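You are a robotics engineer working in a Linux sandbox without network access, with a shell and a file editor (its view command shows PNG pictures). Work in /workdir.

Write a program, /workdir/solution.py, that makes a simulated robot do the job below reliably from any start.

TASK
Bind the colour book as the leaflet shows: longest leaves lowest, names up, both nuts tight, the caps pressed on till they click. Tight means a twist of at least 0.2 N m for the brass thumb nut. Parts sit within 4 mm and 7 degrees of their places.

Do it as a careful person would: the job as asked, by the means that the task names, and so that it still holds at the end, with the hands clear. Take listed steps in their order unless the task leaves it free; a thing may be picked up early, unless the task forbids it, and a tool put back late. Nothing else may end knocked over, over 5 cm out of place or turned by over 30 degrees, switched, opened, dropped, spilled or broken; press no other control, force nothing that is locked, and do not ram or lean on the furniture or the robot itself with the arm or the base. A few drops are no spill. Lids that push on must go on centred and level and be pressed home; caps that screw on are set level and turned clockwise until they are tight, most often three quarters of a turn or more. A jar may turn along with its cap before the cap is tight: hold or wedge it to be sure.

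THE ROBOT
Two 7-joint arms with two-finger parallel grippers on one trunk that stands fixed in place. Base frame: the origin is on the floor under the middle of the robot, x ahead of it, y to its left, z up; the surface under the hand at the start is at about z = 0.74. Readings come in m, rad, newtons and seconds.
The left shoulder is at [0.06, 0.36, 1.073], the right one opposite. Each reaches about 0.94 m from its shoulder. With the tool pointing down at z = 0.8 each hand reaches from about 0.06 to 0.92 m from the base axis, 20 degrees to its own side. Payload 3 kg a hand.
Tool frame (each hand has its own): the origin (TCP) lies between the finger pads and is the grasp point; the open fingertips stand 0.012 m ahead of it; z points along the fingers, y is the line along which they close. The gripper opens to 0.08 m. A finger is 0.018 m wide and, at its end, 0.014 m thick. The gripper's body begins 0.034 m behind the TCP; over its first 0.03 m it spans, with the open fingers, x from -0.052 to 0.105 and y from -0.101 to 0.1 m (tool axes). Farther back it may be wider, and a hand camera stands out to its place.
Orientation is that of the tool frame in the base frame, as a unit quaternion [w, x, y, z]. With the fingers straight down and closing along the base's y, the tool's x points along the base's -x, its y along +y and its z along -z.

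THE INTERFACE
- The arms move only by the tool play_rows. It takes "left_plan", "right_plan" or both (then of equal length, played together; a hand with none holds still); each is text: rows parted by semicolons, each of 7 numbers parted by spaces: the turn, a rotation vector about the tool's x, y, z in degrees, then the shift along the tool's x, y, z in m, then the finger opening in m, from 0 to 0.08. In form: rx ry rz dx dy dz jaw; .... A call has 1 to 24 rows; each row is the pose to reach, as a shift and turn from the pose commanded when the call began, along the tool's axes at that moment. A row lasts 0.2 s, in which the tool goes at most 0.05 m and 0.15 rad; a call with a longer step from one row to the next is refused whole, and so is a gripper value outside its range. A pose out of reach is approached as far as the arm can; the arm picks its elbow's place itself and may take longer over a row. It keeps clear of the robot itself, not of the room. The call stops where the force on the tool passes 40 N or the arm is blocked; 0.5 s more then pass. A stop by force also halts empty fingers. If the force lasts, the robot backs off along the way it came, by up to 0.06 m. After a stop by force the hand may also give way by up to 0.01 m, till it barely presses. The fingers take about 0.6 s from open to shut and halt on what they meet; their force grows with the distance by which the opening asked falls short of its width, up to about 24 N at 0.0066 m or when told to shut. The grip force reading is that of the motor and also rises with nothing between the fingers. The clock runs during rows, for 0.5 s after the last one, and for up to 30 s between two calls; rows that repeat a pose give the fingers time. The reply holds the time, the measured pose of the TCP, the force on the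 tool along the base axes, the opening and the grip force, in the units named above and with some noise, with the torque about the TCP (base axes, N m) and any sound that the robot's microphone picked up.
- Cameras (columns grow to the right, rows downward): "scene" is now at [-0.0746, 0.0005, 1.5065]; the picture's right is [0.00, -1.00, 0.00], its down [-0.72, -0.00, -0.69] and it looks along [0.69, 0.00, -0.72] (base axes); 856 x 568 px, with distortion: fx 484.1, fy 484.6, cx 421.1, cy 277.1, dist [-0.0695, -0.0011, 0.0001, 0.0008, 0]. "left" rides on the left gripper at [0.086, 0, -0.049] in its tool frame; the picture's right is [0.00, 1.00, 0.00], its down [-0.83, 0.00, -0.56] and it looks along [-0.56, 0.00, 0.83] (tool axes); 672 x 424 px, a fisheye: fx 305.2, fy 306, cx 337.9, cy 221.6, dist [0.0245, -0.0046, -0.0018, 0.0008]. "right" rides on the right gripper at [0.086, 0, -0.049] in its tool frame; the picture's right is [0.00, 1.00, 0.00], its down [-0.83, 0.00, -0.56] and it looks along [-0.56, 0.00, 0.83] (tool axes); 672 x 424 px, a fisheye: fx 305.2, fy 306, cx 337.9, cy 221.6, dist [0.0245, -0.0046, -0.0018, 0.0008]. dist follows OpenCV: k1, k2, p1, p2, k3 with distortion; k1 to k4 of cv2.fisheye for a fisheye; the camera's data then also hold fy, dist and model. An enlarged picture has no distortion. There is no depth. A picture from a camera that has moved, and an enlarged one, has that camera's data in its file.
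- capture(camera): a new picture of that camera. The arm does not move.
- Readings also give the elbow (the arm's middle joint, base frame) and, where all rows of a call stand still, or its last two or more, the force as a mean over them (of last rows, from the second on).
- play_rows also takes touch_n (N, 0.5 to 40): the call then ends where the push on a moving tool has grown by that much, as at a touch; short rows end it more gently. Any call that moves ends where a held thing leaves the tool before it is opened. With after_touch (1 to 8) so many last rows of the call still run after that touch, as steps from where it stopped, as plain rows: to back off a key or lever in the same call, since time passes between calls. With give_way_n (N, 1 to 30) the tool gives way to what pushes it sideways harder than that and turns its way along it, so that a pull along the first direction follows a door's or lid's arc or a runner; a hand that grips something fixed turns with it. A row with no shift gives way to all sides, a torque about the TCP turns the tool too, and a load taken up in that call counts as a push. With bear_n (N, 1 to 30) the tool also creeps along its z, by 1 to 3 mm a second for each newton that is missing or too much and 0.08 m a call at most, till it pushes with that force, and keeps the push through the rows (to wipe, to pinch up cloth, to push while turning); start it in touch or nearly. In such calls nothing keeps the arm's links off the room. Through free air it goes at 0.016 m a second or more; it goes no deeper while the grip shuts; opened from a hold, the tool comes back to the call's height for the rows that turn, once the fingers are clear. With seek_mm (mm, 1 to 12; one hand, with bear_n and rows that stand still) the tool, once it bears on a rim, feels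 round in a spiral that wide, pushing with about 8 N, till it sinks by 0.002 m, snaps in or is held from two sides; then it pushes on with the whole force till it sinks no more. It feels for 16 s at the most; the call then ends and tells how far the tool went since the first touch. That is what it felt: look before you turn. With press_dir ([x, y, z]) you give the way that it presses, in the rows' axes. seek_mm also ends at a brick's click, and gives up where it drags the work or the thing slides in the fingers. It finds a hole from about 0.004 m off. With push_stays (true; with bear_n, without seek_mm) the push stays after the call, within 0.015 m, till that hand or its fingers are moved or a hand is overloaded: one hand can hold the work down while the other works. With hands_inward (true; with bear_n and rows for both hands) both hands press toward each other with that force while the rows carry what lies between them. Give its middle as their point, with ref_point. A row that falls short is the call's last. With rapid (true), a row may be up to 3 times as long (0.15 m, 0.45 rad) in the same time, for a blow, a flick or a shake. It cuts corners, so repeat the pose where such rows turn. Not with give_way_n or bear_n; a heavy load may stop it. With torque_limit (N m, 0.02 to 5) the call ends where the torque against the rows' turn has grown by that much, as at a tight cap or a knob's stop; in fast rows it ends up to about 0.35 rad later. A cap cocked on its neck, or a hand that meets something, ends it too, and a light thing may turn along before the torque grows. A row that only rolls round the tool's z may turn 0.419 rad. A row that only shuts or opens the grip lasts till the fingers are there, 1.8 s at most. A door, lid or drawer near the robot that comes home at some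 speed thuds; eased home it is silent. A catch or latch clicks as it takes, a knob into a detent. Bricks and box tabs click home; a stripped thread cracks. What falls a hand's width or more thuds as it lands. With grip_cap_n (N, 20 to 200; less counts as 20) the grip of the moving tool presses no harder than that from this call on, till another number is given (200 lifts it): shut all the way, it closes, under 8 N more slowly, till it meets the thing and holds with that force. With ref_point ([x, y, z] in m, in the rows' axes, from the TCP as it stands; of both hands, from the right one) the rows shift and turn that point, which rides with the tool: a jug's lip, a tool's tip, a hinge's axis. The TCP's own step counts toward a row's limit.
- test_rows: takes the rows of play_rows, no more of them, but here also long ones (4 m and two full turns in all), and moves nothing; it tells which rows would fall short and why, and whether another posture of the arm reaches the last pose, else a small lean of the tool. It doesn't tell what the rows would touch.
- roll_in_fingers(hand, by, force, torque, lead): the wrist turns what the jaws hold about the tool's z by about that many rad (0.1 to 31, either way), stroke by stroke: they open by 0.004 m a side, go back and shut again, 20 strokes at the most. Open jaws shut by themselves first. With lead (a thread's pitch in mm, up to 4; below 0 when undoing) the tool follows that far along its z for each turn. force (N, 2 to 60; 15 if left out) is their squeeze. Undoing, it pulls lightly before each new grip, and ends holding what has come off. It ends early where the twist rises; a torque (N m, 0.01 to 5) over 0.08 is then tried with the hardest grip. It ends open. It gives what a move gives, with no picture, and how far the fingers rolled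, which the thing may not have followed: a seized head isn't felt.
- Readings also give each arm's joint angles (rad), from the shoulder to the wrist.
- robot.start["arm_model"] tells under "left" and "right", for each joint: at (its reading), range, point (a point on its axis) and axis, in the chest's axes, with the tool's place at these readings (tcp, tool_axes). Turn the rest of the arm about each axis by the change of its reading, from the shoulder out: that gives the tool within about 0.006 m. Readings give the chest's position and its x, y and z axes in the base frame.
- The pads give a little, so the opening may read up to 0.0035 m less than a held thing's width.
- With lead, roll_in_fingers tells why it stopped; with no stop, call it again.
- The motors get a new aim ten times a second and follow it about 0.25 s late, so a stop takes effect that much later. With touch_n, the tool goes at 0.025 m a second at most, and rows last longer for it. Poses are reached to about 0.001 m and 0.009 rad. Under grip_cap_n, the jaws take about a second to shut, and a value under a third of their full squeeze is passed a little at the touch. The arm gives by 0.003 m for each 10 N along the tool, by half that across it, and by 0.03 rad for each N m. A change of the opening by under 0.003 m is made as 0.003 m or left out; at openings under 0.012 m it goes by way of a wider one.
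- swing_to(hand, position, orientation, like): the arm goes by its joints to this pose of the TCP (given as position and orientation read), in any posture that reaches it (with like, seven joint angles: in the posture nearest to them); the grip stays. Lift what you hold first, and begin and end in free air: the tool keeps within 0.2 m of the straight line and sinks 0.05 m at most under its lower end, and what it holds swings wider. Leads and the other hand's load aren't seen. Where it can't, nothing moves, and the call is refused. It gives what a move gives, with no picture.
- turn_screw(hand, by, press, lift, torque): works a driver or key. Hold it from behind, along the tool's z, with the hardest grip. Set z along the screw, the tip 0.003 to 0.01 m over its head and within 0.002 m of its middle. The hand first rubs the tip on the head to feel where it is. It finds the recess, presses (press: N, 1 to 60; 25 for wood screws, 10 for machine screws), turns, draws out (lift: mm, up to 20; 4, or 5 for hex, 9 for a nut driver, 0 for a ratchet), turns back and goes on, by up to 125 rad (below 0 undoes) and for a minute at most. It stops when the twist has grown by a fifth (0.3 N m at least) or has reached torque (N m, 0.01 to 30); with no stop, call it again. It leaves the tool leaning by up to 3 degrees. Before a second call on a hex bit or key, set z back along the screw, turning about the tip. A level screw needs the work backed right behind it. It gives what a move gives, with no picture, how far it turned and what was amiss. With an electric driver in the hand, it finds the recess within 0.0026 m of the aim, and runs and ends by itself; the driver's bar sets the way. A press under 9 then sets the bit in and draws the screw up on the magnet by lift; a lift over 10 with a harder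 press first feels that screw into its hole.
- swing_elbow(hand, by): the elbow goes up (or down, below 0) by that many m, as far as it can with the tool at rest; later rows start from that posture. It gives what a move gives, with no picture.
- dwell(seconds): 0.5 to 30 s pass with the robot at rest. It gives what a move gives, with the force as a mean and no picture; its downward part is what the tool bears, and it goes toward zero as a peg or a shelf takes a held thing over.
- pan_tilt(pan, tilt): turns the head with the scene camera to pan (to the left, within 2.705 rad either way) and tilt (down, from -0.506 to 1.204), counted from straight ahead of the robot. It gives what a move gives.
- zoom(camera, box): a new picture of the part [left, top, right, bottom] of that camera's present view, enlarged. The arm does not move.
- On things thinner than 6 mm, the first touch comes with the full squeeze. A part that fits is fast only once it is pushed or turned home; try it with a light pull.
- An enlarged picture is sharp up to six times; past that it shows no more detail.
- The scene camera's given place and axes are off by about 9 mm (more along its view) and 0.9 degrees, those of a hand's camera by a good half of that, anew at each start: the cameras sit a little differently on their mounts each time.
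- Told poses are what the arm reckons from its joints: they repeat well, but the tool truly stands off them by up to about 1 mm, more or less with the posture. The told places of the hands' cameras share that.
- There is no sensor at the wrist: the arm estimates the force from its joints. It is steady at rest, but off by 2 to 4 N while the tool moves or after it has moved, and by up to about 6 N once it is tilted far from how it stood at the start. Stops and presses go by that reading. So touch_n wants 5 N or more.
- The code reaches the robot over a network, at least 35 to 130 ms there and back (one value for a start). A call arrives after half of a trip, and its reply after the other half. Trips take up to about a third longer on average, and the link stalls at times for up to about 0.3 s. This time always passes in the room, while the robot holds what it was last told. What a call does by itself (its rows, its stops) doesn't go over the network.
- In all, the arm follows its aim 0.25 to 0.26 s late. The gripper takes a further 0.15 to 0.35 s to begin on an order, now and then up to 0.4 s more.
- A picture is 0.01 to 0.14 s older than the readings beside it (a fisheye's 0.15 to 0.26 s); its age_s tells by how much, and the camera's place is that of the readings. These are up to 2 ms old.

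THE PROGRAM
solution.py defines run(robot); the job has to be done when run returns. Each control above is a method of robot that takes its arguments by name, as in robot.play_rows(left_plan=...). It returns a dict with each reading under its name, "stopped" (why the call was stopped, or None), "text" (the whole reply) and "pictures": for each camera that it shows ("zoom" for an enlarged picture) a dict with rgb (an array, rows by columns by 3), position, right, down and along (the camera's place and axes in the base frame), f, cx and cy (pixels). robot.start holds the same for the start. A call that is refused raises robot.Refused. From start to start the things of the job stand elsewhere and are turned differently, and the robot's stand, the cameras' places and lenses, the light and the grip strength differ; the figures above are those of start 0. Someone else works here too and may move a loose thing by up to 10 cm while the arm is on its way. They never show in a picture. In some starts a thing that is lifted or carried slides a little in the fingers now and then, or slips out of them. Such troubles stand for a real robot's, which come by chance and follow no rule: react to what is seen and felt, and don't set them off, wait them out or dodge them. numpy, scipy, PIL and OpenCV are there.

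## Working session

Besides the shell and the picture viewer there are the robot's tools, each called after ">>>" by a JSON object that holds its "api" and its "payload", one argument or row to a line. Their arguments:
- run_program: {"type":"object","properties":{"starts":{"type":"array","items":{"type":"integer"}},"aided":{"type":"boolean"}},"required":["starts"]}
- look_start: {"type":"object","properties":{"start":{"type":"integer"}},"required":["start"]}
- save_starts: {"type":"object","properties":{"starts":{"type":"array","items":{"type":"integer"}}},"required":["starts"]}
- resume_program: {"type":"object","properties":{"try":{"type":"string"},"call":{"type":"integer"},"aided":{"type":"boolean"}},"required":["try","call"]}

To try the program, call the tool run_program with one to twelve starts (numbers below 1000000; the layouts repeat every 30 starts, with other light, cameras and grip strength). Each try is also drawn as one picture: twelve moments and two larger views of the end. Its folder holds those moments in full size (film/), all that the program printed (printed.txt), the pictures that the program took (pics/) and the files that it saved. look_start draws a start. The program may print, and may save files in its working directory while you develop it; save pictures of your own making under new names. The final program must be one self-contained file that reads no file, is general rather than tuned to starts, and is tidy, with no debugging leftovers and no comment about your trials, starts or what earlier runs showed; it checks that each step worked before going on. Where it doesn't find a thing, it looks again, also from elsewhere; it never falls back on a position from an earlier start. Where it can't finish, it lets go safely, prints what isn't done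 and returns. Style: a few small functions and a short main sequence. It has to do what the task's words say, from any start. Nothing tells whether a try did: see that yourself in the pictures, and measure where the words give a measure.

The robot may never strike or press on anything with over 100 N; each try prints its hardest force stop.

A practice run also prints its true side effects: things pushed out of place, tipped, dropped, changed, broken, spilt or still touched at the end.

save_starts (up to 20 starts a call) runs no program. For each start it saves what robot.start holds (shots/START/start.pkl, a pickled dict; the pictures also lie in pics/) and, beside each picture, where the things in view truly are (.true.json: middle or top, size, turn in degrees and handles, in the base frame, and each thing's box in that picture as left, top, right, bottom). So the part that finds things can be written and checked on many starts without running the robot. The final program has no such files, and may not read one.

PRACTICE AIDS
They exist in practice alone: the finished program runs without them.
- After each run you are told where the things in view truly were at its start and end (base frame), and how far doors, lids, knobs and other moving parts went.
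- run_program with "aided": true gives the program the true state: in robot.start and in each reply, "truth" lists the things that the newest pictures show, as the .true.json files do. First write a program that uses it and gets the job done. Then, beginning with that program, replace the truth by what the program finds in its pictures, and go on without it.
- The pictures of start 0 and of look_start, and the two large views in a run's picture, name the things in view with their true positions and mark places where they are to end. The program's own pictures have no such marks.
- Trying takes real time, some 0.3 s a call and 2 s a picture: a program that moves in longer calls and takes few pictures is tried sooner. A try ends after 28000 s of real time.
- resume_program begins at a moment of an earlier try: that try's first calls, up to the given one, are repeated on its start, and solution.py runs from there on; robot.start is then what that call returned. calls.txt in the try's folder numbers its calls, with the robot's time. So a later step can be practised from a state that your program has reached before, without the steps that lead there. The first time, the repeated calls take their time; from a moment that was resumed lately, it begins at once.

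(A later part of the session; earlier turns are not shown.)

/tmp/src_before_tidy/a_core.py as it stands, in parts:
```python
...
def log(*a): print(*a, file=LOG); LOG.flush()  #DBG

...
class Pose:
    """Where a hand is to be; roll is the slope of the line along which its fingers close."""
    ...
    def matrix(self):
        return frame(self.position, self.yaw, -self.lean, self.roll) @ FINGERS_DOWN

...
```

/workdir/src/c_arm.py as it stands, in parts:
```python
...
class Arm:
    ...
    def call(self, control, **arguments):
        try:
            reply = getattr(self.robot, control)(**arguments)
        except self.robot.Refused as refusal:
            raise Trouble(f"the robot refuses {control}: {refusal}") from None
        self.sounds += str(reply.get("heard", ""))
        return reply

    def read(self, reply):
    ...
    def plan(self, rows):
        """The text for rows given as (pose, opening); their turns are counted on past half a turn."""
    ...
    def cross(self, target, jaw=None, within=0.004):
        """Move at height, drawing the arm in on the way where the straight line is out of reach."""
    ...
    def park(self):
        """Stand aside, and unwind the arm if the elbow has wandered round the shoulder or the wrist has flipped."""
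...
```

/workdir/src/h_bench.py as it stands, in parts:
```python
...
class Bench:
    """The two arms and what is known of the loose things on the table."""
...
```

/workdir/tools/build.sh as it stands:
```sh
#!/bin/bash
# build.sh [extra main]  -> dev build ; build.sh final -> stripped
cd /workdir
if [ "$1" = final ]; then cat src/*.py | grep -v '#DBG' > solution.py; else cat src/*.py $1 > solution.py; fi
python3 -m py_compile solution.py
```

>>> {"api": "run_program", "payload": {
  "starts": [20,21,22,23,24,25,26,27,28,29]
}}

```text
start 20: the program ran to its end; ended at 1699 s after 1062 calls; force stops 0; side effects: none; picture: runs/071_start20/film.png
truly, at the start (base frame, m): clay shade leaf middle [0.796, 0.322, 0.759], turned -90.0 degrees; sage shade leaf middle [0.653, 0.322, 0.759], turned -90.0 degrees; pine shade leaf middle [0.781, 0.248, 0.759], turned -90.0 degrees; mist shade leaf middle [0.638, 0.248, 0.759], turned -90.0 degrees; peach shade leaf middle [0.819, 0.174, 0.759], turned -90.0 degrees; brick shade leaf middle [0.676, 0.174, 0.759], turned -90.0 degrees; moss shade leaf middle [0.804, 0.1, 0.759], turned -90.0 degrees; amber shade leaf middle [0.661, 0.1, 0.759], turned -90.0 degrees; willow shade leaf middle [0.818, -0.16, 0.759], turned -90.0 degrees; ivy shade leaf middle [0.675, -0.16, 0.759], turned -90.0 degrees; rust shade leaf middle [0.781, -0.234, 0.759], turned -90.0 degrees; shell shade leaf middle [0.638, -0.234, 0.759], turned -90.0 degrees; fern shade leaf middle [0.796, -0.308, 0.759], turned -90.0 degrees; apricot shade leaf middle [0.653, -0.308, 0.759], turned -90.0 degrees; clamp bar middle [0.588, -0.03, 0.76], turned -90.0 degrees; brass thumb nut middle [0.908, -0.271, 0.747], turned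 58.0 degrees
truly, at the end (base frame, m): clay shade leaf middle [0.733, -0.067, 0.773], turned -90.0 degrees; sage shade leaf middle [0.748, 0.005, 0.783], turned -90.0 degrees; pine shade leaf middle [0.718, 0.005, 0.763], turned -90.0 degrees; mist shade leaf middle [0.762, 0.005, 0.793], turned -90.0 degrees; peach shade leaf middle [0.755, -0.068, 0.788], turned -90.0 degrees; brick shade leaf middle [0.725, -0.066, 0.768], turned -91.0 degrees; moss shade leaf middle [0.741, 0.005, 0.778], turned -90.0 degrees; amber shade leaf middle [0.74, -0.067, 0.778], turned -90.0 degrees; willow shade leaf middle [0.756, 0.005, 0.788], turned -90.0 degrees; ivy shade leaf middle [0.725, 0.004, 0.768], turned -90.0 degrees; rust shade leaf middle [0.718, -0.067, 0.763], turned -90.0 degrees; shell shade leaf middle [0.762, -0.068, 0.793], turned -90.0 degrees; fern shade leaf middle [0.733, 0.005, 0.773], turned -90.0 degrees; apricot shade leaf middle [0.748, -0.067, 0.783], turned -91.0 degrees; clamp bar middle [0.782, -0.031, 0.799], turned -90.0 degrees; brass thumb nut middle [0.782, 0.017, 0.81], turned 49.0 degrees
Trouble: a part slipped out of the fingers.
The book is bound.

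start 21: the program ran to its end; ended at 840 s after 467 calls; force stops 0; side effects: none; picture: runs/071_start21/film.png
truly, at the start (base frame, m): clay shade leaf middle [0.846, 0.372, 0.759], turned -90.0 degrees; sage shade leaf middle [0.703, 0.372, 0.759], turned -90.0 degrees; pine shade leaf middle [0.831, 0.298, 0.759], turned -90.0 degrees; mist shade leaf middle [0.688, 0.298, 0.759], turned -90.0 degrees; peach shade leaf middle [0.869, 0.224, 0.759], turned -90.0 degrees; brick shade leaf middle [0.726, 0.224, 0.759], turned -90.0 degrees; moss shade leaf middle [0.854, 0.15, 0.759], turned -90.0 degrees; amber shade leaf middle [0.711, 0.15, 0.759], turned -90.0 degrees; willow shade leaf middle [0.868, -0.11, 0.759], turned -90.0 degrees; ivy shade leaf middle [0.725, -0.11, 0.759], turned -90.0 degrees; rust shade leaf middle [0.831, -0.184, 0.759], turned -90.0 degrees; shell shade leaf middle [0.688, -0.184, 0.759], turned -90.0 degrees; fern shade leaf middle [0.846, -0.258, 0.759], turned -90.0 degrees; apricot shade leaf middle [0.703, -0.258, 0.759], turned -90.0 degrees; clamp bar middle [0.638, 0.02, 0.76], turned -90.0 degrees; brass thumb nut middle [0.845, -0.43, 0.747], turned 4.0 degrees
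truly, at the end (base frame, m): clay shade leaf middle [0.783, -0.017, 0.773], turned -90.0 degrees; sage shade leaf middle [0.797, 0.056, 0.783], turned -90.0 degrees; pine shade leaf middle [0.768, 0.055, 0.763], turned -90.0 degrees; mist shade leaf middle [0.812, 0.055, 0.793], turned -90.0 degrees; peach shade leaf middle [0.805, -0.017, 0.788], turned -90.0 degrees; brick shade leaf middle [0.775, -0.017, 0.768], turned -90.0 degrees; moss shade leaf middle [0.79, 0.055, 0.778], turned -90.0 degrees; amber shade leaf middle [0.79, -0.017, 0.778], turned -90.0 degrees; willow shade leaf middle [0.805, 0.055, 0.788], turned -90.0 degrees; ivy shade leaf middle [0.775, 0.056, 0.768], turned -90.0 degrees; rust shade leaf middle [0.768, -0.017, 0.763], turned -90.0 degrees; shell shade leaf middle [0.812, -0.016, 0.793], turned -90.0 degrees; fern shade leaf middle [0.783, 0.055, 0.773], turned -90.0 degrees; apricot shade leaf middle [0.797, -0.017, 0.783], turned -90.0 degrees; clamp bar middle [0.831, 0.02, 0.799], turned -90.0 degrees; brass thumb nut middle [0.831, -0.028, 0.816], turned 5.0 degrees
Trouble: a nut is no longer where it was.
Trouble: the left hand does not get to [0.789 0.017 0.87 ].
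Trouble: the left hand does not get to [0.789 0.017 0.87 ].
Trouble: the left hand does not get to [0.789 0.017 0.87 ].
Trouble: the left hand does not get to [0.789 0.017 0.87 ].
Trouble: the left hand does not get to [0.789 0.017 0.87 ].
Not done, as six attempts have failed: screw nuts on, press caps on

start 22: the program ran to its end; ended at 1594 s after 997 calls; force stops 0; side effects: none; picture: runs/071_start22/film.png
truly, at the start (base frame, m): clay shade leaf middle [0.796, 0.372, 0.759], turned -90.0 degrees; sage shade leaf middle [0.653, 0.372, 0.759], turned -90.0 degrees; pine shade leaf middle [0.781, 0.298, 0.759], turned -90.0 degrees; mist shade leaf middle [0.638, 0.298, 0.759], turned -90.0 degrees; peach shade leaf middle [0.819, 0.224, 0.759], turned -90.0 degrees; brick shade leaf middle [0.676, 0.224, 0.759], turned -90.0 degrees; moss shade leaf middle [0.804, 0.15, 0.759], turned -90.0 degrees; amber shade leaf middle [0.661, 0.15, 0.759], turned -90.0 degrees; willow shade leaf middle [0.819, -0.11, 0.759], turned -90.0 degrees; ivy shade leaf middle [0.676, -0.11, 0.759], turned -90.0 degrees; rust shade leaf middle [0.781, -0.184, 0.759], turned -90.0 degrees; shell shade leaf middle [0.638, -0.184, 0.759], turned -90.0 degrees; fern shade leaf middle [0.796, -0.258, 0.759], turned -90.0 degrees; apricot shade leaf middle [0.653, -0.258, 0.759], turned -90.0 degrees; clamp bar middle [0.588, 0.02, 0.76], turned -90.0 degrees; brass thumb nut middle [0.633, -0.318, 0.756], turned -60.0 degrees
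truly, at the end (base frame, m): clay shade leaf middle [0.734, -0.016, 0.773], turned -89.0 degrees; sage shade leaf middle [0.748, 0.056, 0.783], turned -89.0 degrees; pine shade leaf middle [0.718, 0.055, 0.763], turned -89.0 degrees; mist shade leaf middle [0.762, 0.056, 0.793], turned -89.0 degrees; peach shade leaf middle [0.756, -0.016, 0.788], turned -90.0 degrees; brick shade leaf middle [0.726, -0.016, 0.768], turned -90.0 degrees; moss shade leaf middle [0.74, 0.055, 0.778], turned -89.0 degrees; amber shade leaf middle [0.741, -0.016, 0.778], turned -90.0 degrees; willow shade leaf middle [0.755, 0.056, 0.788], turned -89.0 degrees; ivy shade leaf middle [0.726, 0.055, 0.768], turned -89.0 degrees; rust shade leaf middle [0.719, -0.017, 0.763], turned -89.0 degrees; shell shade leaf middle [0.763, -0.017, 0.793], turned -89.0 degrees; fern shade leaf middle [0.733, 0.056, 0.773], turned -90.0 degrees; apricot shade leaf middle [0.748, -0.016, 0.783], turned -89.0 degrees; clamp bar middle [0.782, 0.02, 0.799], turned -89.0 degrees; brass thumb nut middle [0.782, -0.028, 0.81], turned -23.0 degrees
The book is bound.

start 23: the program ran to its end; ended at 1649 s after 1017 calls; force stops 0; side effects: none; picture: runs/071_start23/film.png
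truly, at the start (base frame, m): clay shade leaf middle [0.796, 0.372, 0.759], turned -90.0 degrees; sage shade leaf middle [0.653, 0.372, 0.759], turned -90.0 degrees; pine shade leaf middle [0.781, 0.298, 0.759], turned -90.0 degrees; mist shade leaf middle [0.638, 0.298, 0.759], turned -90.0 degrees; peach shade leaf middle [0.819, 0.224, 0.759], turned -90.0 degrees; brick shade leaf middle [0.675, 0.224, 0.759], turned -90.0 degrees; moss shade leaf middle [0.804, 0.15, 0.759], turned -90.0 degrees; amber shade leaf middle [0.661, 0.15, 0.759], turned -90.0 degrees; willow shade leaf middle [0.819, -0.11, 0.759], turned -90.0 degrees; ivy shade leaf middle [0.675, -0.11, 0.759], turned -90.0 degrees; rust shade leaf middle [0.781, -0.184, 0.759], turned -90.0 degrees; shell shade leaf middle [0.638, -0.184, 0.759], turned -90.0 degrees; fern shade leaf middle [0.796, -0.258, 0.759], turned -90.0 degrees; apricot shade leaf middle [0.653, -0.258, 0.759], turned -90.0 degrees; clamp bar middle [0.588, 0.02, 0.76], turned -90.0 degrees; brass thumb nut middle [0.898, -0.32, 0.751], turned -105.0 degrees
truly, at the end (base frame, m): clay shade leaf middle [0.732, -0.017, 0.773], turned -90.0 degrees; sage shade leaf middle [0.748, 0.055, 0.783], turned -90.0 degrees; pine shade leaf middle [0.718, 0.055, 0.763], turned -91.0 degrees; mist shade leaf middle [0.763, 0.055, 0.793], turned -90.0 degrees; peach shade leaf middle [0.754, -0.017, 0.788], turned -91.0 degrees; brick shade leaf middle [0.725, -0.016, 0.768], turned -90.0 degrees; moss shade leaf middle [0.741, 0.056, 0.778], turned -90.0 degrees; amber shade leaf middle [0.739, -0.017, 0.778], turned -91.0 degrees; willow shade leaf middle [0.756, 0.055, 0.788], turned -90.0 degrees; ivy shade leaf middle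 [0.726, 0.055, 0.768], turned -90.0 degrees; rust shade leaf middle [0.718, -0.017, 0.763], turned -91.0 degrees; shell shade leaf middle [0.762, -0.018, 0.793], turned -89.0 degrees; fern shade leaf middle [0.733, 0.055, 0.773], turned -90.0 degrees; apricot shade leaf middle [0.747, -0.017, 0.783], turned -90.0 degrees; clamp bar middle [0.781, 0.018, 0.799], turned -91.0 degrees; brass thumb nut middle [0.782, 0.067, 0.81], turned -78.0 degrees
The book is bound.

start 24: the program ran to its end; ended at 1767 s after 1114 calls; force stops 0; side effects: none; picture: runs/071_start24/film.png
truly, at the start (base frame, m): clay shade leaf middle [0.796, 0.272, 0.759], turned -90.0 degrees; sage shade leaf middle [0.653, 0.272, 0.759], turned -90.0 degrees; pine shade leaf middle [0.781, 0.198, 0.759], turned -90.0 degrees; mist shade leaf middle [0.638, 0.198, 0.759], turned -90.0 degrees; peach shade leaf middle [0.819, 0.124, 0.759], turned -90.0 degrees; brick shade leaf middle [0.675, 0.124, 0.759], turned -90.0 degrees; moss shade leaf middle [0.804, 0.05, 0.759], turned -90.0 degrees; amber shade leaf middle [0.661, 0.05, 0.759], turned -90.0 degrees; willow shade leaf middle [0.819, -0.21, 0.759], turned -90.0 degrees; ivy shade leaf middle [0.675, -0.21, 0.759], turned -90.0 degrees; rust shade leaf middle [0.781, -0.284, 0.759], turned -90.0 degrees; shell shade leaf middle [0.638, -0.284, 0.759], turned -90.0 degrees; fern shade leaf middle [0.796, -0.358, 0.759], turned -90.0 degrees; apricot shade leaf middle [0.653, -0.358, 0.759], turned -90.0 degrees; clamp bar middle [0.588, -0.08, 0.76], turned -90.0 degrees; brass thumb nut middle [0.566, -0.447, 0.756], turned 100.0 degrees
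truly, at the end (base frame, m): clay shade leaf middle [0.734, -0.115, 0.773], turned -90.0 degrees; sage shade leaf middle [0.749, -0.044, 0.783], turned -89.0 degrees; pine shade leaf middle [0.72, -0.043, 0.763], turned -90.0 degrees; mist shade leaf middle [0.764, -0.044, 0.793], turned -88.0 degrees; peach shade leaf middle [0.756, -0.116, 0.788], turned -88.0 degrees; brick shade leaf middle [0.727, -0.115, 0.768], turned -90.0 degrees; moss shade leaf middle [0.742, -0.044, 0.778], turned -89.0 degrees; amber shade leaf middle [0.741, -0.116, 0.778], turned -89.0 degrees; willow shade leaf middle [0.757, -0.044, 0.788], turned -88.0 degrees; ivy shade leaf middle [0.727, -0.044, 0.768], turned -90.0 degrees; rust shade leaf middle [0.72, -0.115, 0.763], turned -90.0 degrees; shell shade leaf middle [0.764, -0.116, 0.793], turned -88.0 degrees; fern shade leaf middle [0.734, -0.044, 0.773], turned -89.0 degrees; apricot shade leaf middle [0.749, -0.116, 0.783], turned -88.0 degrees; clamp bar middle [0.783, -0.079, 0.799], turned -90.0 degrees; brass thumb nut middle [0.783, -0.031, 0.81], turned 59.0 degrees
Trouble: a cap is not to be gripped.
Trouble: a cap is not to be gripped.
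The book is bound.

start 25: the program ran to its end; ended at 2084 s after 1221 calls; force stops 1, the hardest at 42 N; side effects: none; picture: runs/071_start25/film.png
truly, at the start (base frame, m): clay shade leaf middle [0.846, 0.372, 0.759], turned -90.0 degrees; sage shade leaf middle [0.703, 0.372, 0.759], turned -90.0 degrees; pine shade leaf middle [0.831, 0.298, 0.759], turned -90.0 degrees; mist shade leaf middle [0.688, 0.298, 0.759], turned -90.0 degrees; peach shade leaf middle [0.869, 0.224, 0.759], turned -90.0 degrees; brick shade leaf middle [0.726, 0.224, 0.759], turned -90.0 degrees; moss shade leaf middle [0.854, 0.15, 0.759], turned -90.0 degrees; amber shade leaf middle [0.711, 0.15, 0.759], turned -90.0 degrees; willow shade leaf middle [0.868, -0.11, 0.759], turned -90.0 degrees; ivy shade leaf middle [0.725, -0.11, 0.759], turned -90.0 degrees; rust shade leaf middle [0.831, -0.184, 0.759], turned -90.0 degrees; shell shade leaf middle [0.688, -0.184, 0.759], turned -90.0 degrees; fern shade leaf middle [0.846, -0.258, 0.759], turned -90.0 degrees; apricot shade leaf middle [0.703, -0.258, 0.759], turned -90.0 degrees; clamp bar middle [0.638, 0.02, 0.76], turned -90.0 degrees; brass thumb nut middle [0.607, -0.256, 0.756], turned -56.0 degrees
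truly, at the end (base frame, m): clay shade leaf middle [0.782, -0.02, 0.773], turned -91.0 degrees; sage shade leaf middle [0.798, 0.051, 0.783], turned -90.0 degrees; pine shade leaf middle [0.769, 0.052, 0.763], turned -91.0 degrees; mist shade leaf middle [0.813, 0.052, 0.793], turned -90.0 degrees; peach shade leaf middle [0.804, -0.021, 0.788], turned -88.0 degrees; brick shade leaf middle [0.775, -0.02, 0.768], turned -91.0 degrees; moss shade leaf middle [0.791, 0.051, 0.778], turned -89.0 degrees; amber shade leaf middle [0.789, -0.02, 0.778], turned -90.0 degrees; willow shade leaf middle [0.806, 0.051, 0.788], turned -90.0 degrees; ivy shade leaf middle [0.776, 0.052, 0.768], turned -90.0 degrees; rust shade leaf middle [0.767, -0.02, 0.763], turned -91.0 degrees; shell shade leaf middle [0.812, -0.021, 0.793], turned -88.0 degrees; fern shade leaf middle [0.783, 0.052, 0.773], turned -90.0 degrees; apricot shade leaf middle [0.797, -0.021, 0.783], turned -90.0 degrees; clamp bar middle [0.832, 0.016, 0.799], turned -91.0 degrees; brass thumb nut middle [0.831, -0.032, 0.81], turned -102.0 degrees
Trouble: a part slipped out of the fingers.
Trouble: the right hand does not get to [ 0.832 -0.029  0.84 ].
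While the right hand stands clear: the right hand does not get to [ 0.831 -0.03   0.87 ].
While the right hand stands clear: the right hand does not get to [ 0.605 -0.255  0.87 ].
Trouble: the right hand does not get to [0.789 0.025 0.87 ].
The book is bound.

start 26: the program ran to its end; ended at 1555 s after 1015 calls; force stops 0; side effects: none; picture: runs/071_start26/film.png
truly, at the start (base frame, m): clay shade leaf middle [0.796, 0.372, 0.759], turned -90.0 degrees; sage shade leaf middle [0.653, 0.372, 0.759], turned -90.0 degrees; pine shade leaf middle [0.781, 0.298, 0.759], turned -90.0 degrees; mist shade leaf middle [0.638, 0.298, 0.759], turned -90.0 degrees; peach shade leaf middle [0.819, 0.224, 0.759], turned -90.0 degrees; brick shade leaf middle [0.676, 0.224, 0.759], turned -90.0 degrees; moss shade leaf middle [0.804, 0.15, 0.759], turned -90.0 degrees; amber shade leaf middle [0.661, 0.15, 0.759], turned -90.0 degrees; willow shade leaf middle [0.818, -0.11, 0.759], turned -90.0 degrees; ivy shade leaf middle [0.675, -0.11, 0.759], turned -90.0 degrees; rust shade leaf middle [0.781, -0.184, 0.759], turned -90.0 degrees; shell shade leaf middle [0.638, -0.184, 0.759], turned -90.0 degrees; fern shade leaf middle [0.796, -0.258, 0.759], turned -90.0 degrees; apricot shade leaf middle [0.653, -0.258, 0.759], turned -90.0 degrees; clamp bar middle [0.588, 0.02, 0.76], turned -90.0 degrees; brass thumb nut middle [0.684, -0.376, 0.756], turned -36.0 degrees
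truly, at the end (base frame, m): clay shade leaf middle [0.733, -0.017, 0.773], turned -90.0 degrees; sage shade leaf middle [0.747, 0.056, 0.783], turned -89.0 degrees; pine shade leaf middle [0.717, 0.055, 0.763], turned -89.0 degrees; mist shade leaf middle [0.762, 0.055, 0.793], turned -89.0 degrees; peach shade leaf middle [0.755, -0.017, 0.788], turned -89.0 degrees; brick shade leaf middle [0.725, -0.017, 0.768], turned -90.0 degrees; moss shade leaf middle [0.74, 0.055, 0.778], turned -89.0 degrees; amber shade leaf middle [0.74, -0.017, 0.778], turned -90.0 degrees; willow shade leaf middle [0.754, 0.055, 0.788], turned -89.0 degrees; ivy shade leaf middle [0.725, 0.055, 0.768], turned -89.0 degrees; rust shade leaf middle [0.718, -0.017, 0.763], turned -90.0 degrees; shell shade leaf middle [0.762, -0.017, 0.793], turned -89.0 degrees; fern shade leaf middle [0.732, 0.055, 0.773], turned -89.0 degrees; apricot shade leaf middle [0.747, -0.017, 0.783], turned -90.0 degrees; clamp bar middle [0.781, 0.019, 0.799], turned -90.0 degrees; brass thumb nut middle [0.782, -0.028, 0.81], turned -27.0 degrees
The book is bound.

start 27: the program ran to its end; ended at 1987 s after 1217 calls; force stops 0; side effects: none; picture: runs/071_start27/film.png
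truly, at the start (base frame, m): clay shade leaf middle [0.796, 0.322, 0.759], turned -90.0 degrees; sage shade leaf middle [0.653, 0.322, 0.759], turned -90.0 degrees; pine shade leaf middle [0.781, 0.248, 0.759], turned -90.0 degrees; mist shade leaf middle [0.638, 0.248, 0.759], turned -90.0 degrees; peach shade leaf middle [0.819, 0.174, 0.759], turned -90.0 degrees; brick shade leaf middle [0.676, 0.174, 0.759], turned -90.0 degrees; moss shade leaf middle [0.804, 0.1, 0.759], turned -90.0 degrees; amber shade leaf middle [0.661, 0.1, 0.759], turned -90.0 degrees; willow shade leaf middle [0.818, -0.16, 0.759], turned -90.0 degrees; ivy shade leaf middle [0.675, -0.16, 0.759], turned -90.0 degrees; rust shade leaf middle [0.781, -0.234, 0.759], turned -90.0 degrees; shell shade leaf middle [0.638, -0.234, 0.759], turned -90.0 degrees; fern shade leaf middle [0.796, -0.308, 0.759], turned -90.0 degrees; apricot shade leaf middle [0.653, -0.308, 0.759], turned -90.0 degrees; clamp bar middle [0.588, -0.03, 0.76], turned -90.0 degrees; brass thumb nut middle [0.852, -0.368, 0.756], turned -112.0 degrees
truly, at the end (base frame, m): clay shade leaf middle [0.734, -0.067, 0.773], turned -91.0 degrees; sage shade leaf middle [0.75, 0.004, 0.783], turned -91.0 degrees; pine shade leaf middle [0.72, 0.004, 0.763], turned -90.0 degrees; mist shade leaf middle [0.765, 0.004, 0.793], turned -90.0 degrees; peach shade leaf middle [0.756, -0.068, 0.788], turned -90.0 degrees; brick shade leaf middle [0.727, -0.067, 0.768], turned -91.0 degrees; moss shade leaf middle [0.742, 0.004, 0.778], turned -90.0 degrees; amber shade leaf middle [0.741, -0.067, 0.778], turned -91.0 degrees; willow shade leaf middle [0.758, 0.004, 0.788], turned -90.0 degrees; ivy shade leaf middle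 [0.728, 0.004, 0.768], turned -91.0 degrees; rust shade leaf middle [0.719, -0.067, 0.763], turned -91.0 degrees; shell shade leaf middle [0.764, -0.069, 0.793], turned -89.0 degrees; fern shade leaf middle [0.736, 0.004, 0.773], turned -90.0 degrees; apricot shade leaf middle [0.749, -0.068, 0.783], turned -90.0 degrees; clamp bar middle [0.784, -0.032, 0.799], turned -90.0 degrees; brass thumb nut middle [0.784, 0.016, 0.81], turned -91.0 degrees
Trouble: a part slipped out of the fingers.
Trouble: a part slipped out of the fingers.
Trouble: a part slipped out of the fingers.
Trouble: a part slipped out of the fingers.
Trouble: a part slipped out of the fingers.
The book is bound.

start 28: the program ran to its end; ended at 1461 s after 966 calls; force stops 0; side effects: none; picture: runs/071_start28/film.png
truly, at the start (base frame, m): clay shade leaf middle [0.796, 0.372, 0.759], turned -90.0 degrees; sage shade leaf middle [0.653, 0.372, 0.759], turned -90.0 degrees; pine shade leaf middle [0.781, 0.298, 0.759], turned -90.0 degrees; mist shade leaf middle [0.638, 0.298, 0.759], turned -90.0 degrees; peach shade leaf middle [0.819, 0.224, 0.759], turned -90.0 degrees; brick shade leaf middle [0.676, 0.224, 0.759], turned -90.0 degrees; moss shade leaf middle [0.804, 0.15, 0.759], turned -90.0 degrees; amber shade leaf middle [0.661, 0.15, 0.759], turned -90.0 degrees; willow shade leaf middle [0.819, -0.11, 0.759], turned -90.0 degrees; ivy shade leaf middle [0.676, -0.11, 0.759], turned -90.0 degrees; rust shade leaf middle [0.781, -0.184, 0.759], turned -90.0 degrees; shell shade leaf middle [0.638, -0.184, 0.759], turned -90.0 degrees; fern shade leaf middle [0.796, -0.258, 0.759], turned -90.0 degrees; apricot shade leaf middle [0.653, -0.258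, 0.759], turned -90.0 degrees; clamp bar middle [0.588, 0.02, 0.76], turned -90.0 degrees; brass thumb nut middle [0.802, -0.369, 0.756], turned -151.0 degrees
truly, at the end (base frame, m): clay shade leaf middle [0.733, -0.016, 0.773], turned -90.0 degrees; sage shade leaf middle [0.748, 0.056, 0.783], turned -90.0 degrees; pine shade leaf middle [0.719, 0.056, 0.763], turned -91.0 degrees; mist shade leaf middle [0.764, 0.055, 0.793], turned -90.0 degrees; peach shade leaf middle [0.755, -0.017, 0.788], turned -90.0 degrees; brick shade leaf middle [0.726, -0.016, 0.768], turned -91.0 degrees; moss shade leaf middle [0.742, 0.055, 0.778], turned -90.0 degrees; amber shade leaf middle [0.74, -0.016, 0.778], turned -91.0 degrees; willow shade leaf middle [0.756, 0.055, 0.788], turned -90.0 degrees; ivy shade leaf middle [0.726, 0.055, 0.768], turned -90.0 degrees; rust shade leaf middle [0.719, -0.016, 0.763], turned -91.0 degrees; shell shade leaf middle [0.762, -0.017, 0.793], turned -90.0 degrees; fern shade leaf middle [0.734, 0.056, 0.773], turned -90.0 degrees; apricot shade leaf middle [0.748, -0.016, 0.783], turned -91.0 degrees; clamp bar middle [0.782, 0.019, 0.799], turned -91.0 degrees; brass thumb nut middle [0.783, 0.068, 0.81], turned -155.0 degrees
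The book is bound.

start 29: the program ran to its end; ended at 1655 s after 1028 calls; force stops 0; side effects: none; picture: runs/071_start29/film.png
truly, at the start (base frame, m): clay shade leaf middle [0.796, 0.372, 0.759], turned -90.0 degrees; sage shade leaf middle [0.653, 0.372, 0.759], turned -90.0 degrees; pine shade leaf middle [0.781, 0.298, 0.759], turned -90.0 degrees; mist shade leaf middle [0.638, 0.298, 0.759], turned -90.0 degrees; peach shade leaf middle [0.819, 0.224, 0.759], turned -90.0 degrees; brick shade leaf middle [0.676, 0.224, 0.759], turned -90.0 degrees; moss shade leaf middle [0.804, 0.15, 0.759], turned -90.0 degrees; amber shade leaf middle [0.661, 0.15, 0.759], turned -90.0 degrees; willow shade leaf middle [0.818, -0.11, 0.759], turned -90.0 degrees; ivy shade leaf middle [0.675, -0.11, 0.759], turned -90.0 degrees; rust shade leaf middle [0.781, -0.184, 0.759], turned -90.0 degrees; shell shade leaf middle [0.638, -0.184, 0.759], turned -90.0 degrees; fern shade leaf middle [0.796, -0.258, 0.759], turned -90.0 degrees; apricot shade leaf middle [0.653, -0.258, 0.759], turned -90.0 degrees; clamp bar middle [0.588, 0.02, 0.76], turned -90.0 degrees; brass thumb nut middle [0.899, -0.25, 0.751], turned -149.0 degrees
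truly, at the end (base frame, m): clay shade leaf middle [0.732, -0.016, 0.773], turned -90.0 degrees; sage shade leaf middle [0.746, 0.056, 0.783], turned -90.0 degrees; pine shade leaf middle [0.718, 0.056, 0.763], turned -90.0 degrees; mist shade leaf middle [0.762, 0.056, 0.793], turned -90.0 degrees; peach shade leaf middle [0.754, -0.016, 0.788], turned -90.0 degrees; brick shade leaf middle [0.725, -0.016, 0.768], turned -90.0 degrees; moss shade leaf middle [0.74, 0.056, 0.778], turned -90.0 degrees; amber shade leaf middle [0.74, -0.016, 0.778], turned -90.0 degrees; willow shade leaf middle [0.755, 0.055, 0.788], turned -89.0 degrees; ivy shade leaf middle [0.725, 0.056, 0.768], turned -90.0 degrees; rust shade leaf middle [0.717, -0.016, 0.763], turned -90.0 degrees; shell shade leaf middle [0.761, -0.016, 0.793], turned -90.0 degrees; fern shade leaf middle [0.732, 0.055, 0.773], turned -90.0 degrees; apricot shade leaf middle [0.747, -0.016, 0.783], turned -90.0 degrees; clamp bar middle [0.781, 0.02, 0.799], turned -90.0 degrees; brass thumb nut middle [0.781, 0.068, 0.81], turned -70.0 degrees
The book is bound.
```

View /workdir/runs/071_start21/film.png

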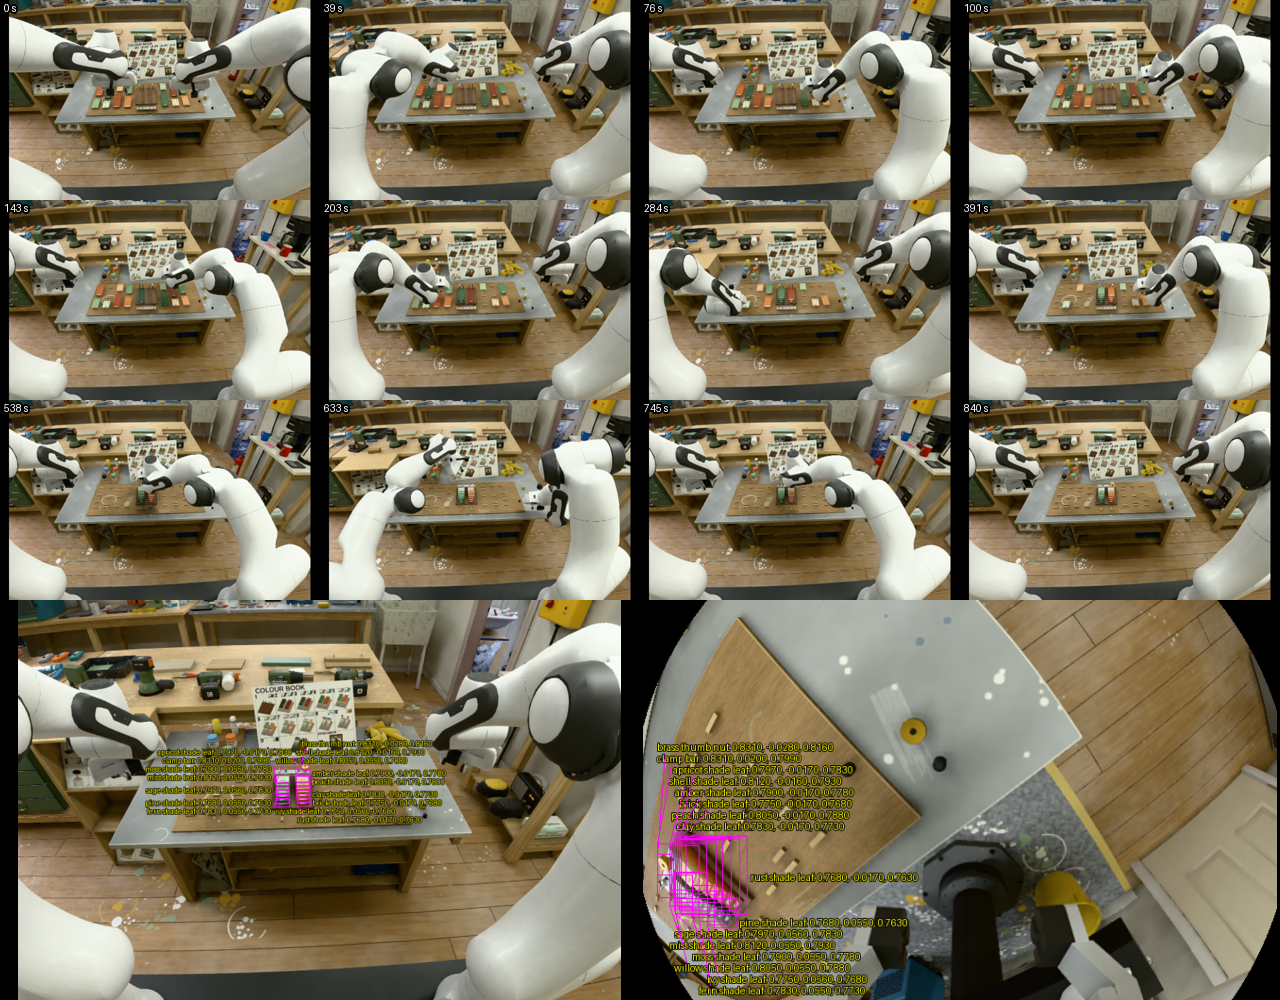

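View /workdir/runs/071_start25/film.png

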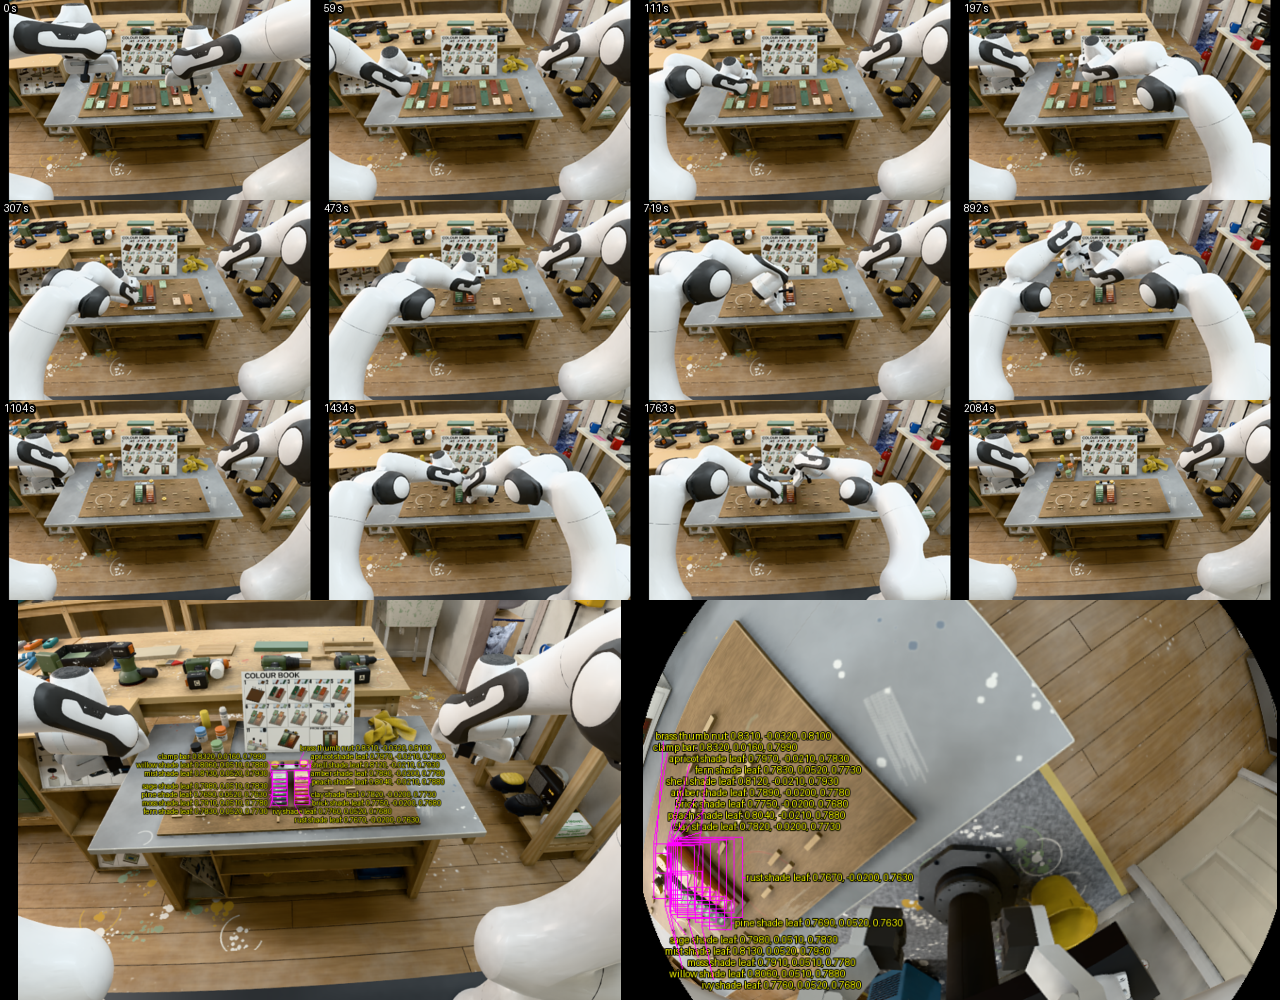

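```bash
cd /workdir; ls runs/071_start21 runs/071_start21/pics | head -30; ls runs/071_start21/pics | tail -20; tail -60 runs/071_start21/calls.txt | tr '\n' ';'; cat tools/res.sh dev/m28.py
```

```text
runs/071_start21:
calls.txt
film
film.png
pics
printed.txt
solution.py

runs/071_start21/pics:
000_left.json
000_left.png
000_right.json
000_right.png
000_scene.json
000_scene.png
008_left.json
008_left.png
010_left.json
010_left.png
013_left.json
013_left.png
015_left.json
015_left.png
017_left.json
017_left.png
020_left.json
020_left.png
022_left.json
022_left.png
025_left.json
438_zoom.json
438_zoom.png
440_zoom.json
440_zoom.png
442_zoom.json
442_zoom.png
445_zoom.json
445_zoom.png
448_zoom.json
448_zoom.png
450_zoom.json
450_zoom.png
463_zoom.json
463_zoom.png
473_zoom.json
473_zoom.png
479_zoom.json
479_zoom.png
490_zoom.json
490_zoom.png
408 686.0 s swing_to;409 687.4 s play_rows;410 691.9 s play_rows;411 696.3 s play_rows;412 697.9 s play_rows;413 698.1 s zoom;414 699.8 s play_rows;415 701.6 s play_rows;416 702.9 s play_rows;417 704.5 s play_rows;418 706.0 s play_rows;419 708.6 s play_rows;420 710.2 s play_rows;421 712.3 s play_rows;422 712.4 s zoom;423 714.3 s play_rows;424 716.5 s play_rows;425 717.9 s play_rows;426 719.4 s play_rows;427 720.8 s play_rows;428 721.0 s zoom;429 723.4 s play_rows;430 727.9 s play_rows;431 733.1 s swing_to;432 733.3 s test_rows;433 734.7 s play_rows;434 739.4 s play_rows;435 745.1 s swing_to;436 749.9 s play_rows;437 751.5 s play_rows;438 751.6 s zoom;439 753.4 s play_rows;440 758.0 s play_rows;441 762.8 s swing_to;442 764.1 s play_rows;443 766.1 s play_rows;444 770.0 s play_rows;445 774.5 s play_rows;446 775.9 s play_rows;447 776.7 s play_rows;448 781.1 s swing_to;449 785.6 s play_rows;450 787.0 s play_rows;451 787.9 s play_rows;452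 792.4 s swing_to;453 797.5 s play_rows;454 799.7 s play_rows;455 800.6 s play_rows;456 805.4 s swing_to;457 810.1 s play_rows;458 811.5 s play_rows;459 812.4 s play_rows;460 816.9 s swing_to;461 821.5 s play_rows;462 822.9 s play_rows;463 823.8 s play_rows;464 829.2 s swing_to;465 830.7 s play_rows;466 835.3 s play_rows;467 839.7 s swing_to;#!/bin/bash
# res.sh run main.py : dev build whose run() starts from a resumed moment; calibration is taken from that run's log
cd /workdir
python3 - "$1" > /tmp/state.py <<'P'
import sys,re,numpy as np
L=open(f'/workdir/runs/{sys.argv[1]}/log.txt',errors='replace').read()
c=re.findall(r'calib \d+ \[(.*?)\] \[(.*?)\]',L)
fx=[list(np.radians(np.array(a.split(),float)))+list(np.array(b.split(),float)[:3]/1e3) for a,b in c]
b=[b for b in re.findall(r'fit_board \[(.*?)\] (\S+) \d+ (\S+)',L) if float(b[2])>.85][-1]
print('\n\nFIX =',[[float(v) for v in f] for f in fx]); print('BOARD0 =',[float(v) for v in b[0].split()],',',b[1])
lv={}
for l,p,h,r in re.findall(r'\n   (\d+) \[(.*?)\] (\S+) (\S+)',L):
    p=[float(v) for v in p.split()]
    if all(np.linalg.norm(np.subtract(p,q[1]))>.02 for q in lv.values()): lv[len(lv)]=(int(l)/1000,p,float(h),float(r))
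print('LEAVES =',list(lv.values()))
print('''
class Resumed:
    def __init__(self, robot):
        self.r = robot
        self.start = dict(robot.capture(camera='left'))
        self.start['pictures'] = {**self.start['pictures'], **robot.capture(camera='right')['pictures']}
        self.start = {**robot.dwell(seconds=0.5), 'pictures': self.start['pictures']}
    def __getattr__(self, k): return getattr(self.r, k)

def resumed(robot):
    robot = Resumed(robot)
    bench = Bench(robot); left, right = bench.arms
    bench.plates = sorted([Plate(l, frame(p, h), r, rest=frame(p, h)) for l, p, h, r in LEAVES], key=lambda plate: (plate.is_bar, -plate.length, plate.redness))
    for arm, fix in zip((left, right), FIX):
        arm.fix, arm.board, arm.jaw = np.array(fix), frame(*BOARD0), round(arm.width, 3)
    return bench
''')
P
cat src/*.py /tmp/state.py $2 > solution.py; python3 -m py_compile solution.py

def run(robot):
    bench = resumed(robot)
    bench.wanted = [CAP, CAP]
    try:
        first = bench.right.pose.position[2] < 0.9
        for post in POSTS[[2, 1]] if first else POSTS[[1]]:
            if not first: bench.wanted = [CAP]
            bench.persist(put_on_post, CAP, post)
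            bench.wanted.remove(CAP)
            bench.persist(press_home, post)
        print('bound')
    except Trouble as trouble:
        log('FAILED', trouble)
    bench.stand_clear()
```

```bash
cd /workdir; cat > dev/m29.py <<'E'


def run(robot):
    bench = Bench(robot)
    for arm in bench.arms:
        log(arm.side, robot.start["arm_model"][arm.side] if arm.side == 'left' else '')
        arm.park()
    for arm, y in ((bench.left, 0.017), (bench.right, 0.025)):
        rest = Pose(np.array([0.62, 0.46 * arm.outward, 0.98]), 40.0 * arm.outward, 10.0)
        target = Pose(np.array([0.789, y, 0.87]), 0.0, 28.0)
        for swing in (0, 1):
            if swing:
                x, y_, z, w = Rotation.from_matrix(rest.matrix[:3, :3]).as_quat()
                arm.read(arm.call("swing_to", hand=arm.side, position=rest.position.tolist(), orientation=[w, x, y_, z],
                                  like=[0.15, 0.2, 0.0, 2.1, 0.0, 0.8, -2.2]))
                arm.aim = arm.T
            log('START', arm.side, swing, arm.joints)
            log('TEST', arm.call("test_rows", **arm.plan([(target, 0.04)]))['text'])
            try:
                arm.cross(target, 0.04)
            except Trouble as t:
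                log('TROUBLE', t, arm.reply['text'])
            log('END', arm.joints)
            arm.park()
E
tools/build.sh dev/m29.py
```

```text
(no output)
```

>>> {"api": "run_program", "payload": {
  "starts": [21]
}}

```text
start 21: the program ran to its end; ended at 54 s after 24 calls; force stops 0; side effects: none; picture: runs/072_start21/film.png
truly, at the start (base frame, m): clay shade leaf middle [0.846, 0.372, 0.759], turned -90.0 degrees; sage shade leaf middle [0.703, 0.372, 0.759], turned -90.0 degrees; pine shade leaf middle [0.831, 0.298, 0.759], turned -90.0 degrees; mist shade leaf middle [0.688, 0.298, 0.759], turned -90.0 degrees; peach shade leaf middle [0.869, 0.224, 0.759], turned -90.0 degrees; brick shade leaf middle [0.726, 0.224, 0.759], turned -90.0 degrees; moss shade leaf middle [0.854, 0.15, 0.759], turned -90.0 degrees; amber shade leaf middle [0.711, 0.15, 0.759], turned -90.0 degrees; willow shade leaf middle [0.868, -0.11, 0.759], turned -90.0 degrees; ivy shade leaf middle [0.725, -0.11, 0.759], turned -90.0 degrees; rust shade leaf middle [0.831, -0.184, 0.759], turned -90.0 degrees; shell shade leaf middle [0.688, -0.184, 0.759], turned -90.0 degrees; fern shade leaf middle [0.846, -0.258, 0.759], turned -90.0 degrees; apricot shade leaf middle [0.703, -0.258, 0.759], turned -90.0 degrees; clamp bar middle [0.638, 0.02, 0.76], turned -90.0 degrees; brass thumb nut middle [0.845, -0.43, 0.747], turned 4.0 degrees
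truly, at the end (base frame, m): clay shade leaf middle [0.846, 0.372, 0.759], turned -90.0 degrees; sage shade leaf middle [0.703, 0.372, 0.759], turned -90.0 degrees; pine shade leaf middle [0.831, 0.298, 0.759], turned -90.0 degrees; mist shade leaf middle [0.688, 0.298, 0.759], turned -90.0 degrees; peach shade leaf middle [0.869, 0.224, 0.759], turned -90.0 degrees; brick shade leaf middle [0.726, 0.224, 0.759], turned -90.0 degrees; moss shade leaf middle [0.854, 0.15, 0.759], turned -90.0 degrees; amber shade leaf middle [0.711, 0.15, 0.759], turned -90.0 degrees; willow shade leaf middle [0.868, -0.11, 0.759], turned -90.0 degrees; ivy shade leaf middle [0.725, -0.11, 0.759], turned -90.0 degrees; rust shade leaf middle [0.831, -0.184, 0.759], turned -90.0 degrees; shell shade leaf middle [0.688, -0.184, 0.759], turned -90.0 degrees; fern shade leaf middle [0.846, -0.258, 0.759], turned -90.0 degrees; apricot shade leaf middle [0.703, -0.258, 0.759], turned -90.0 degrees; clamp bar middle [0.638, 0.02, 0.76], turned -90.0 degrees; brass thumb nut middle [0.845, -0.43, 0.747], turned 4.0 degrees
```

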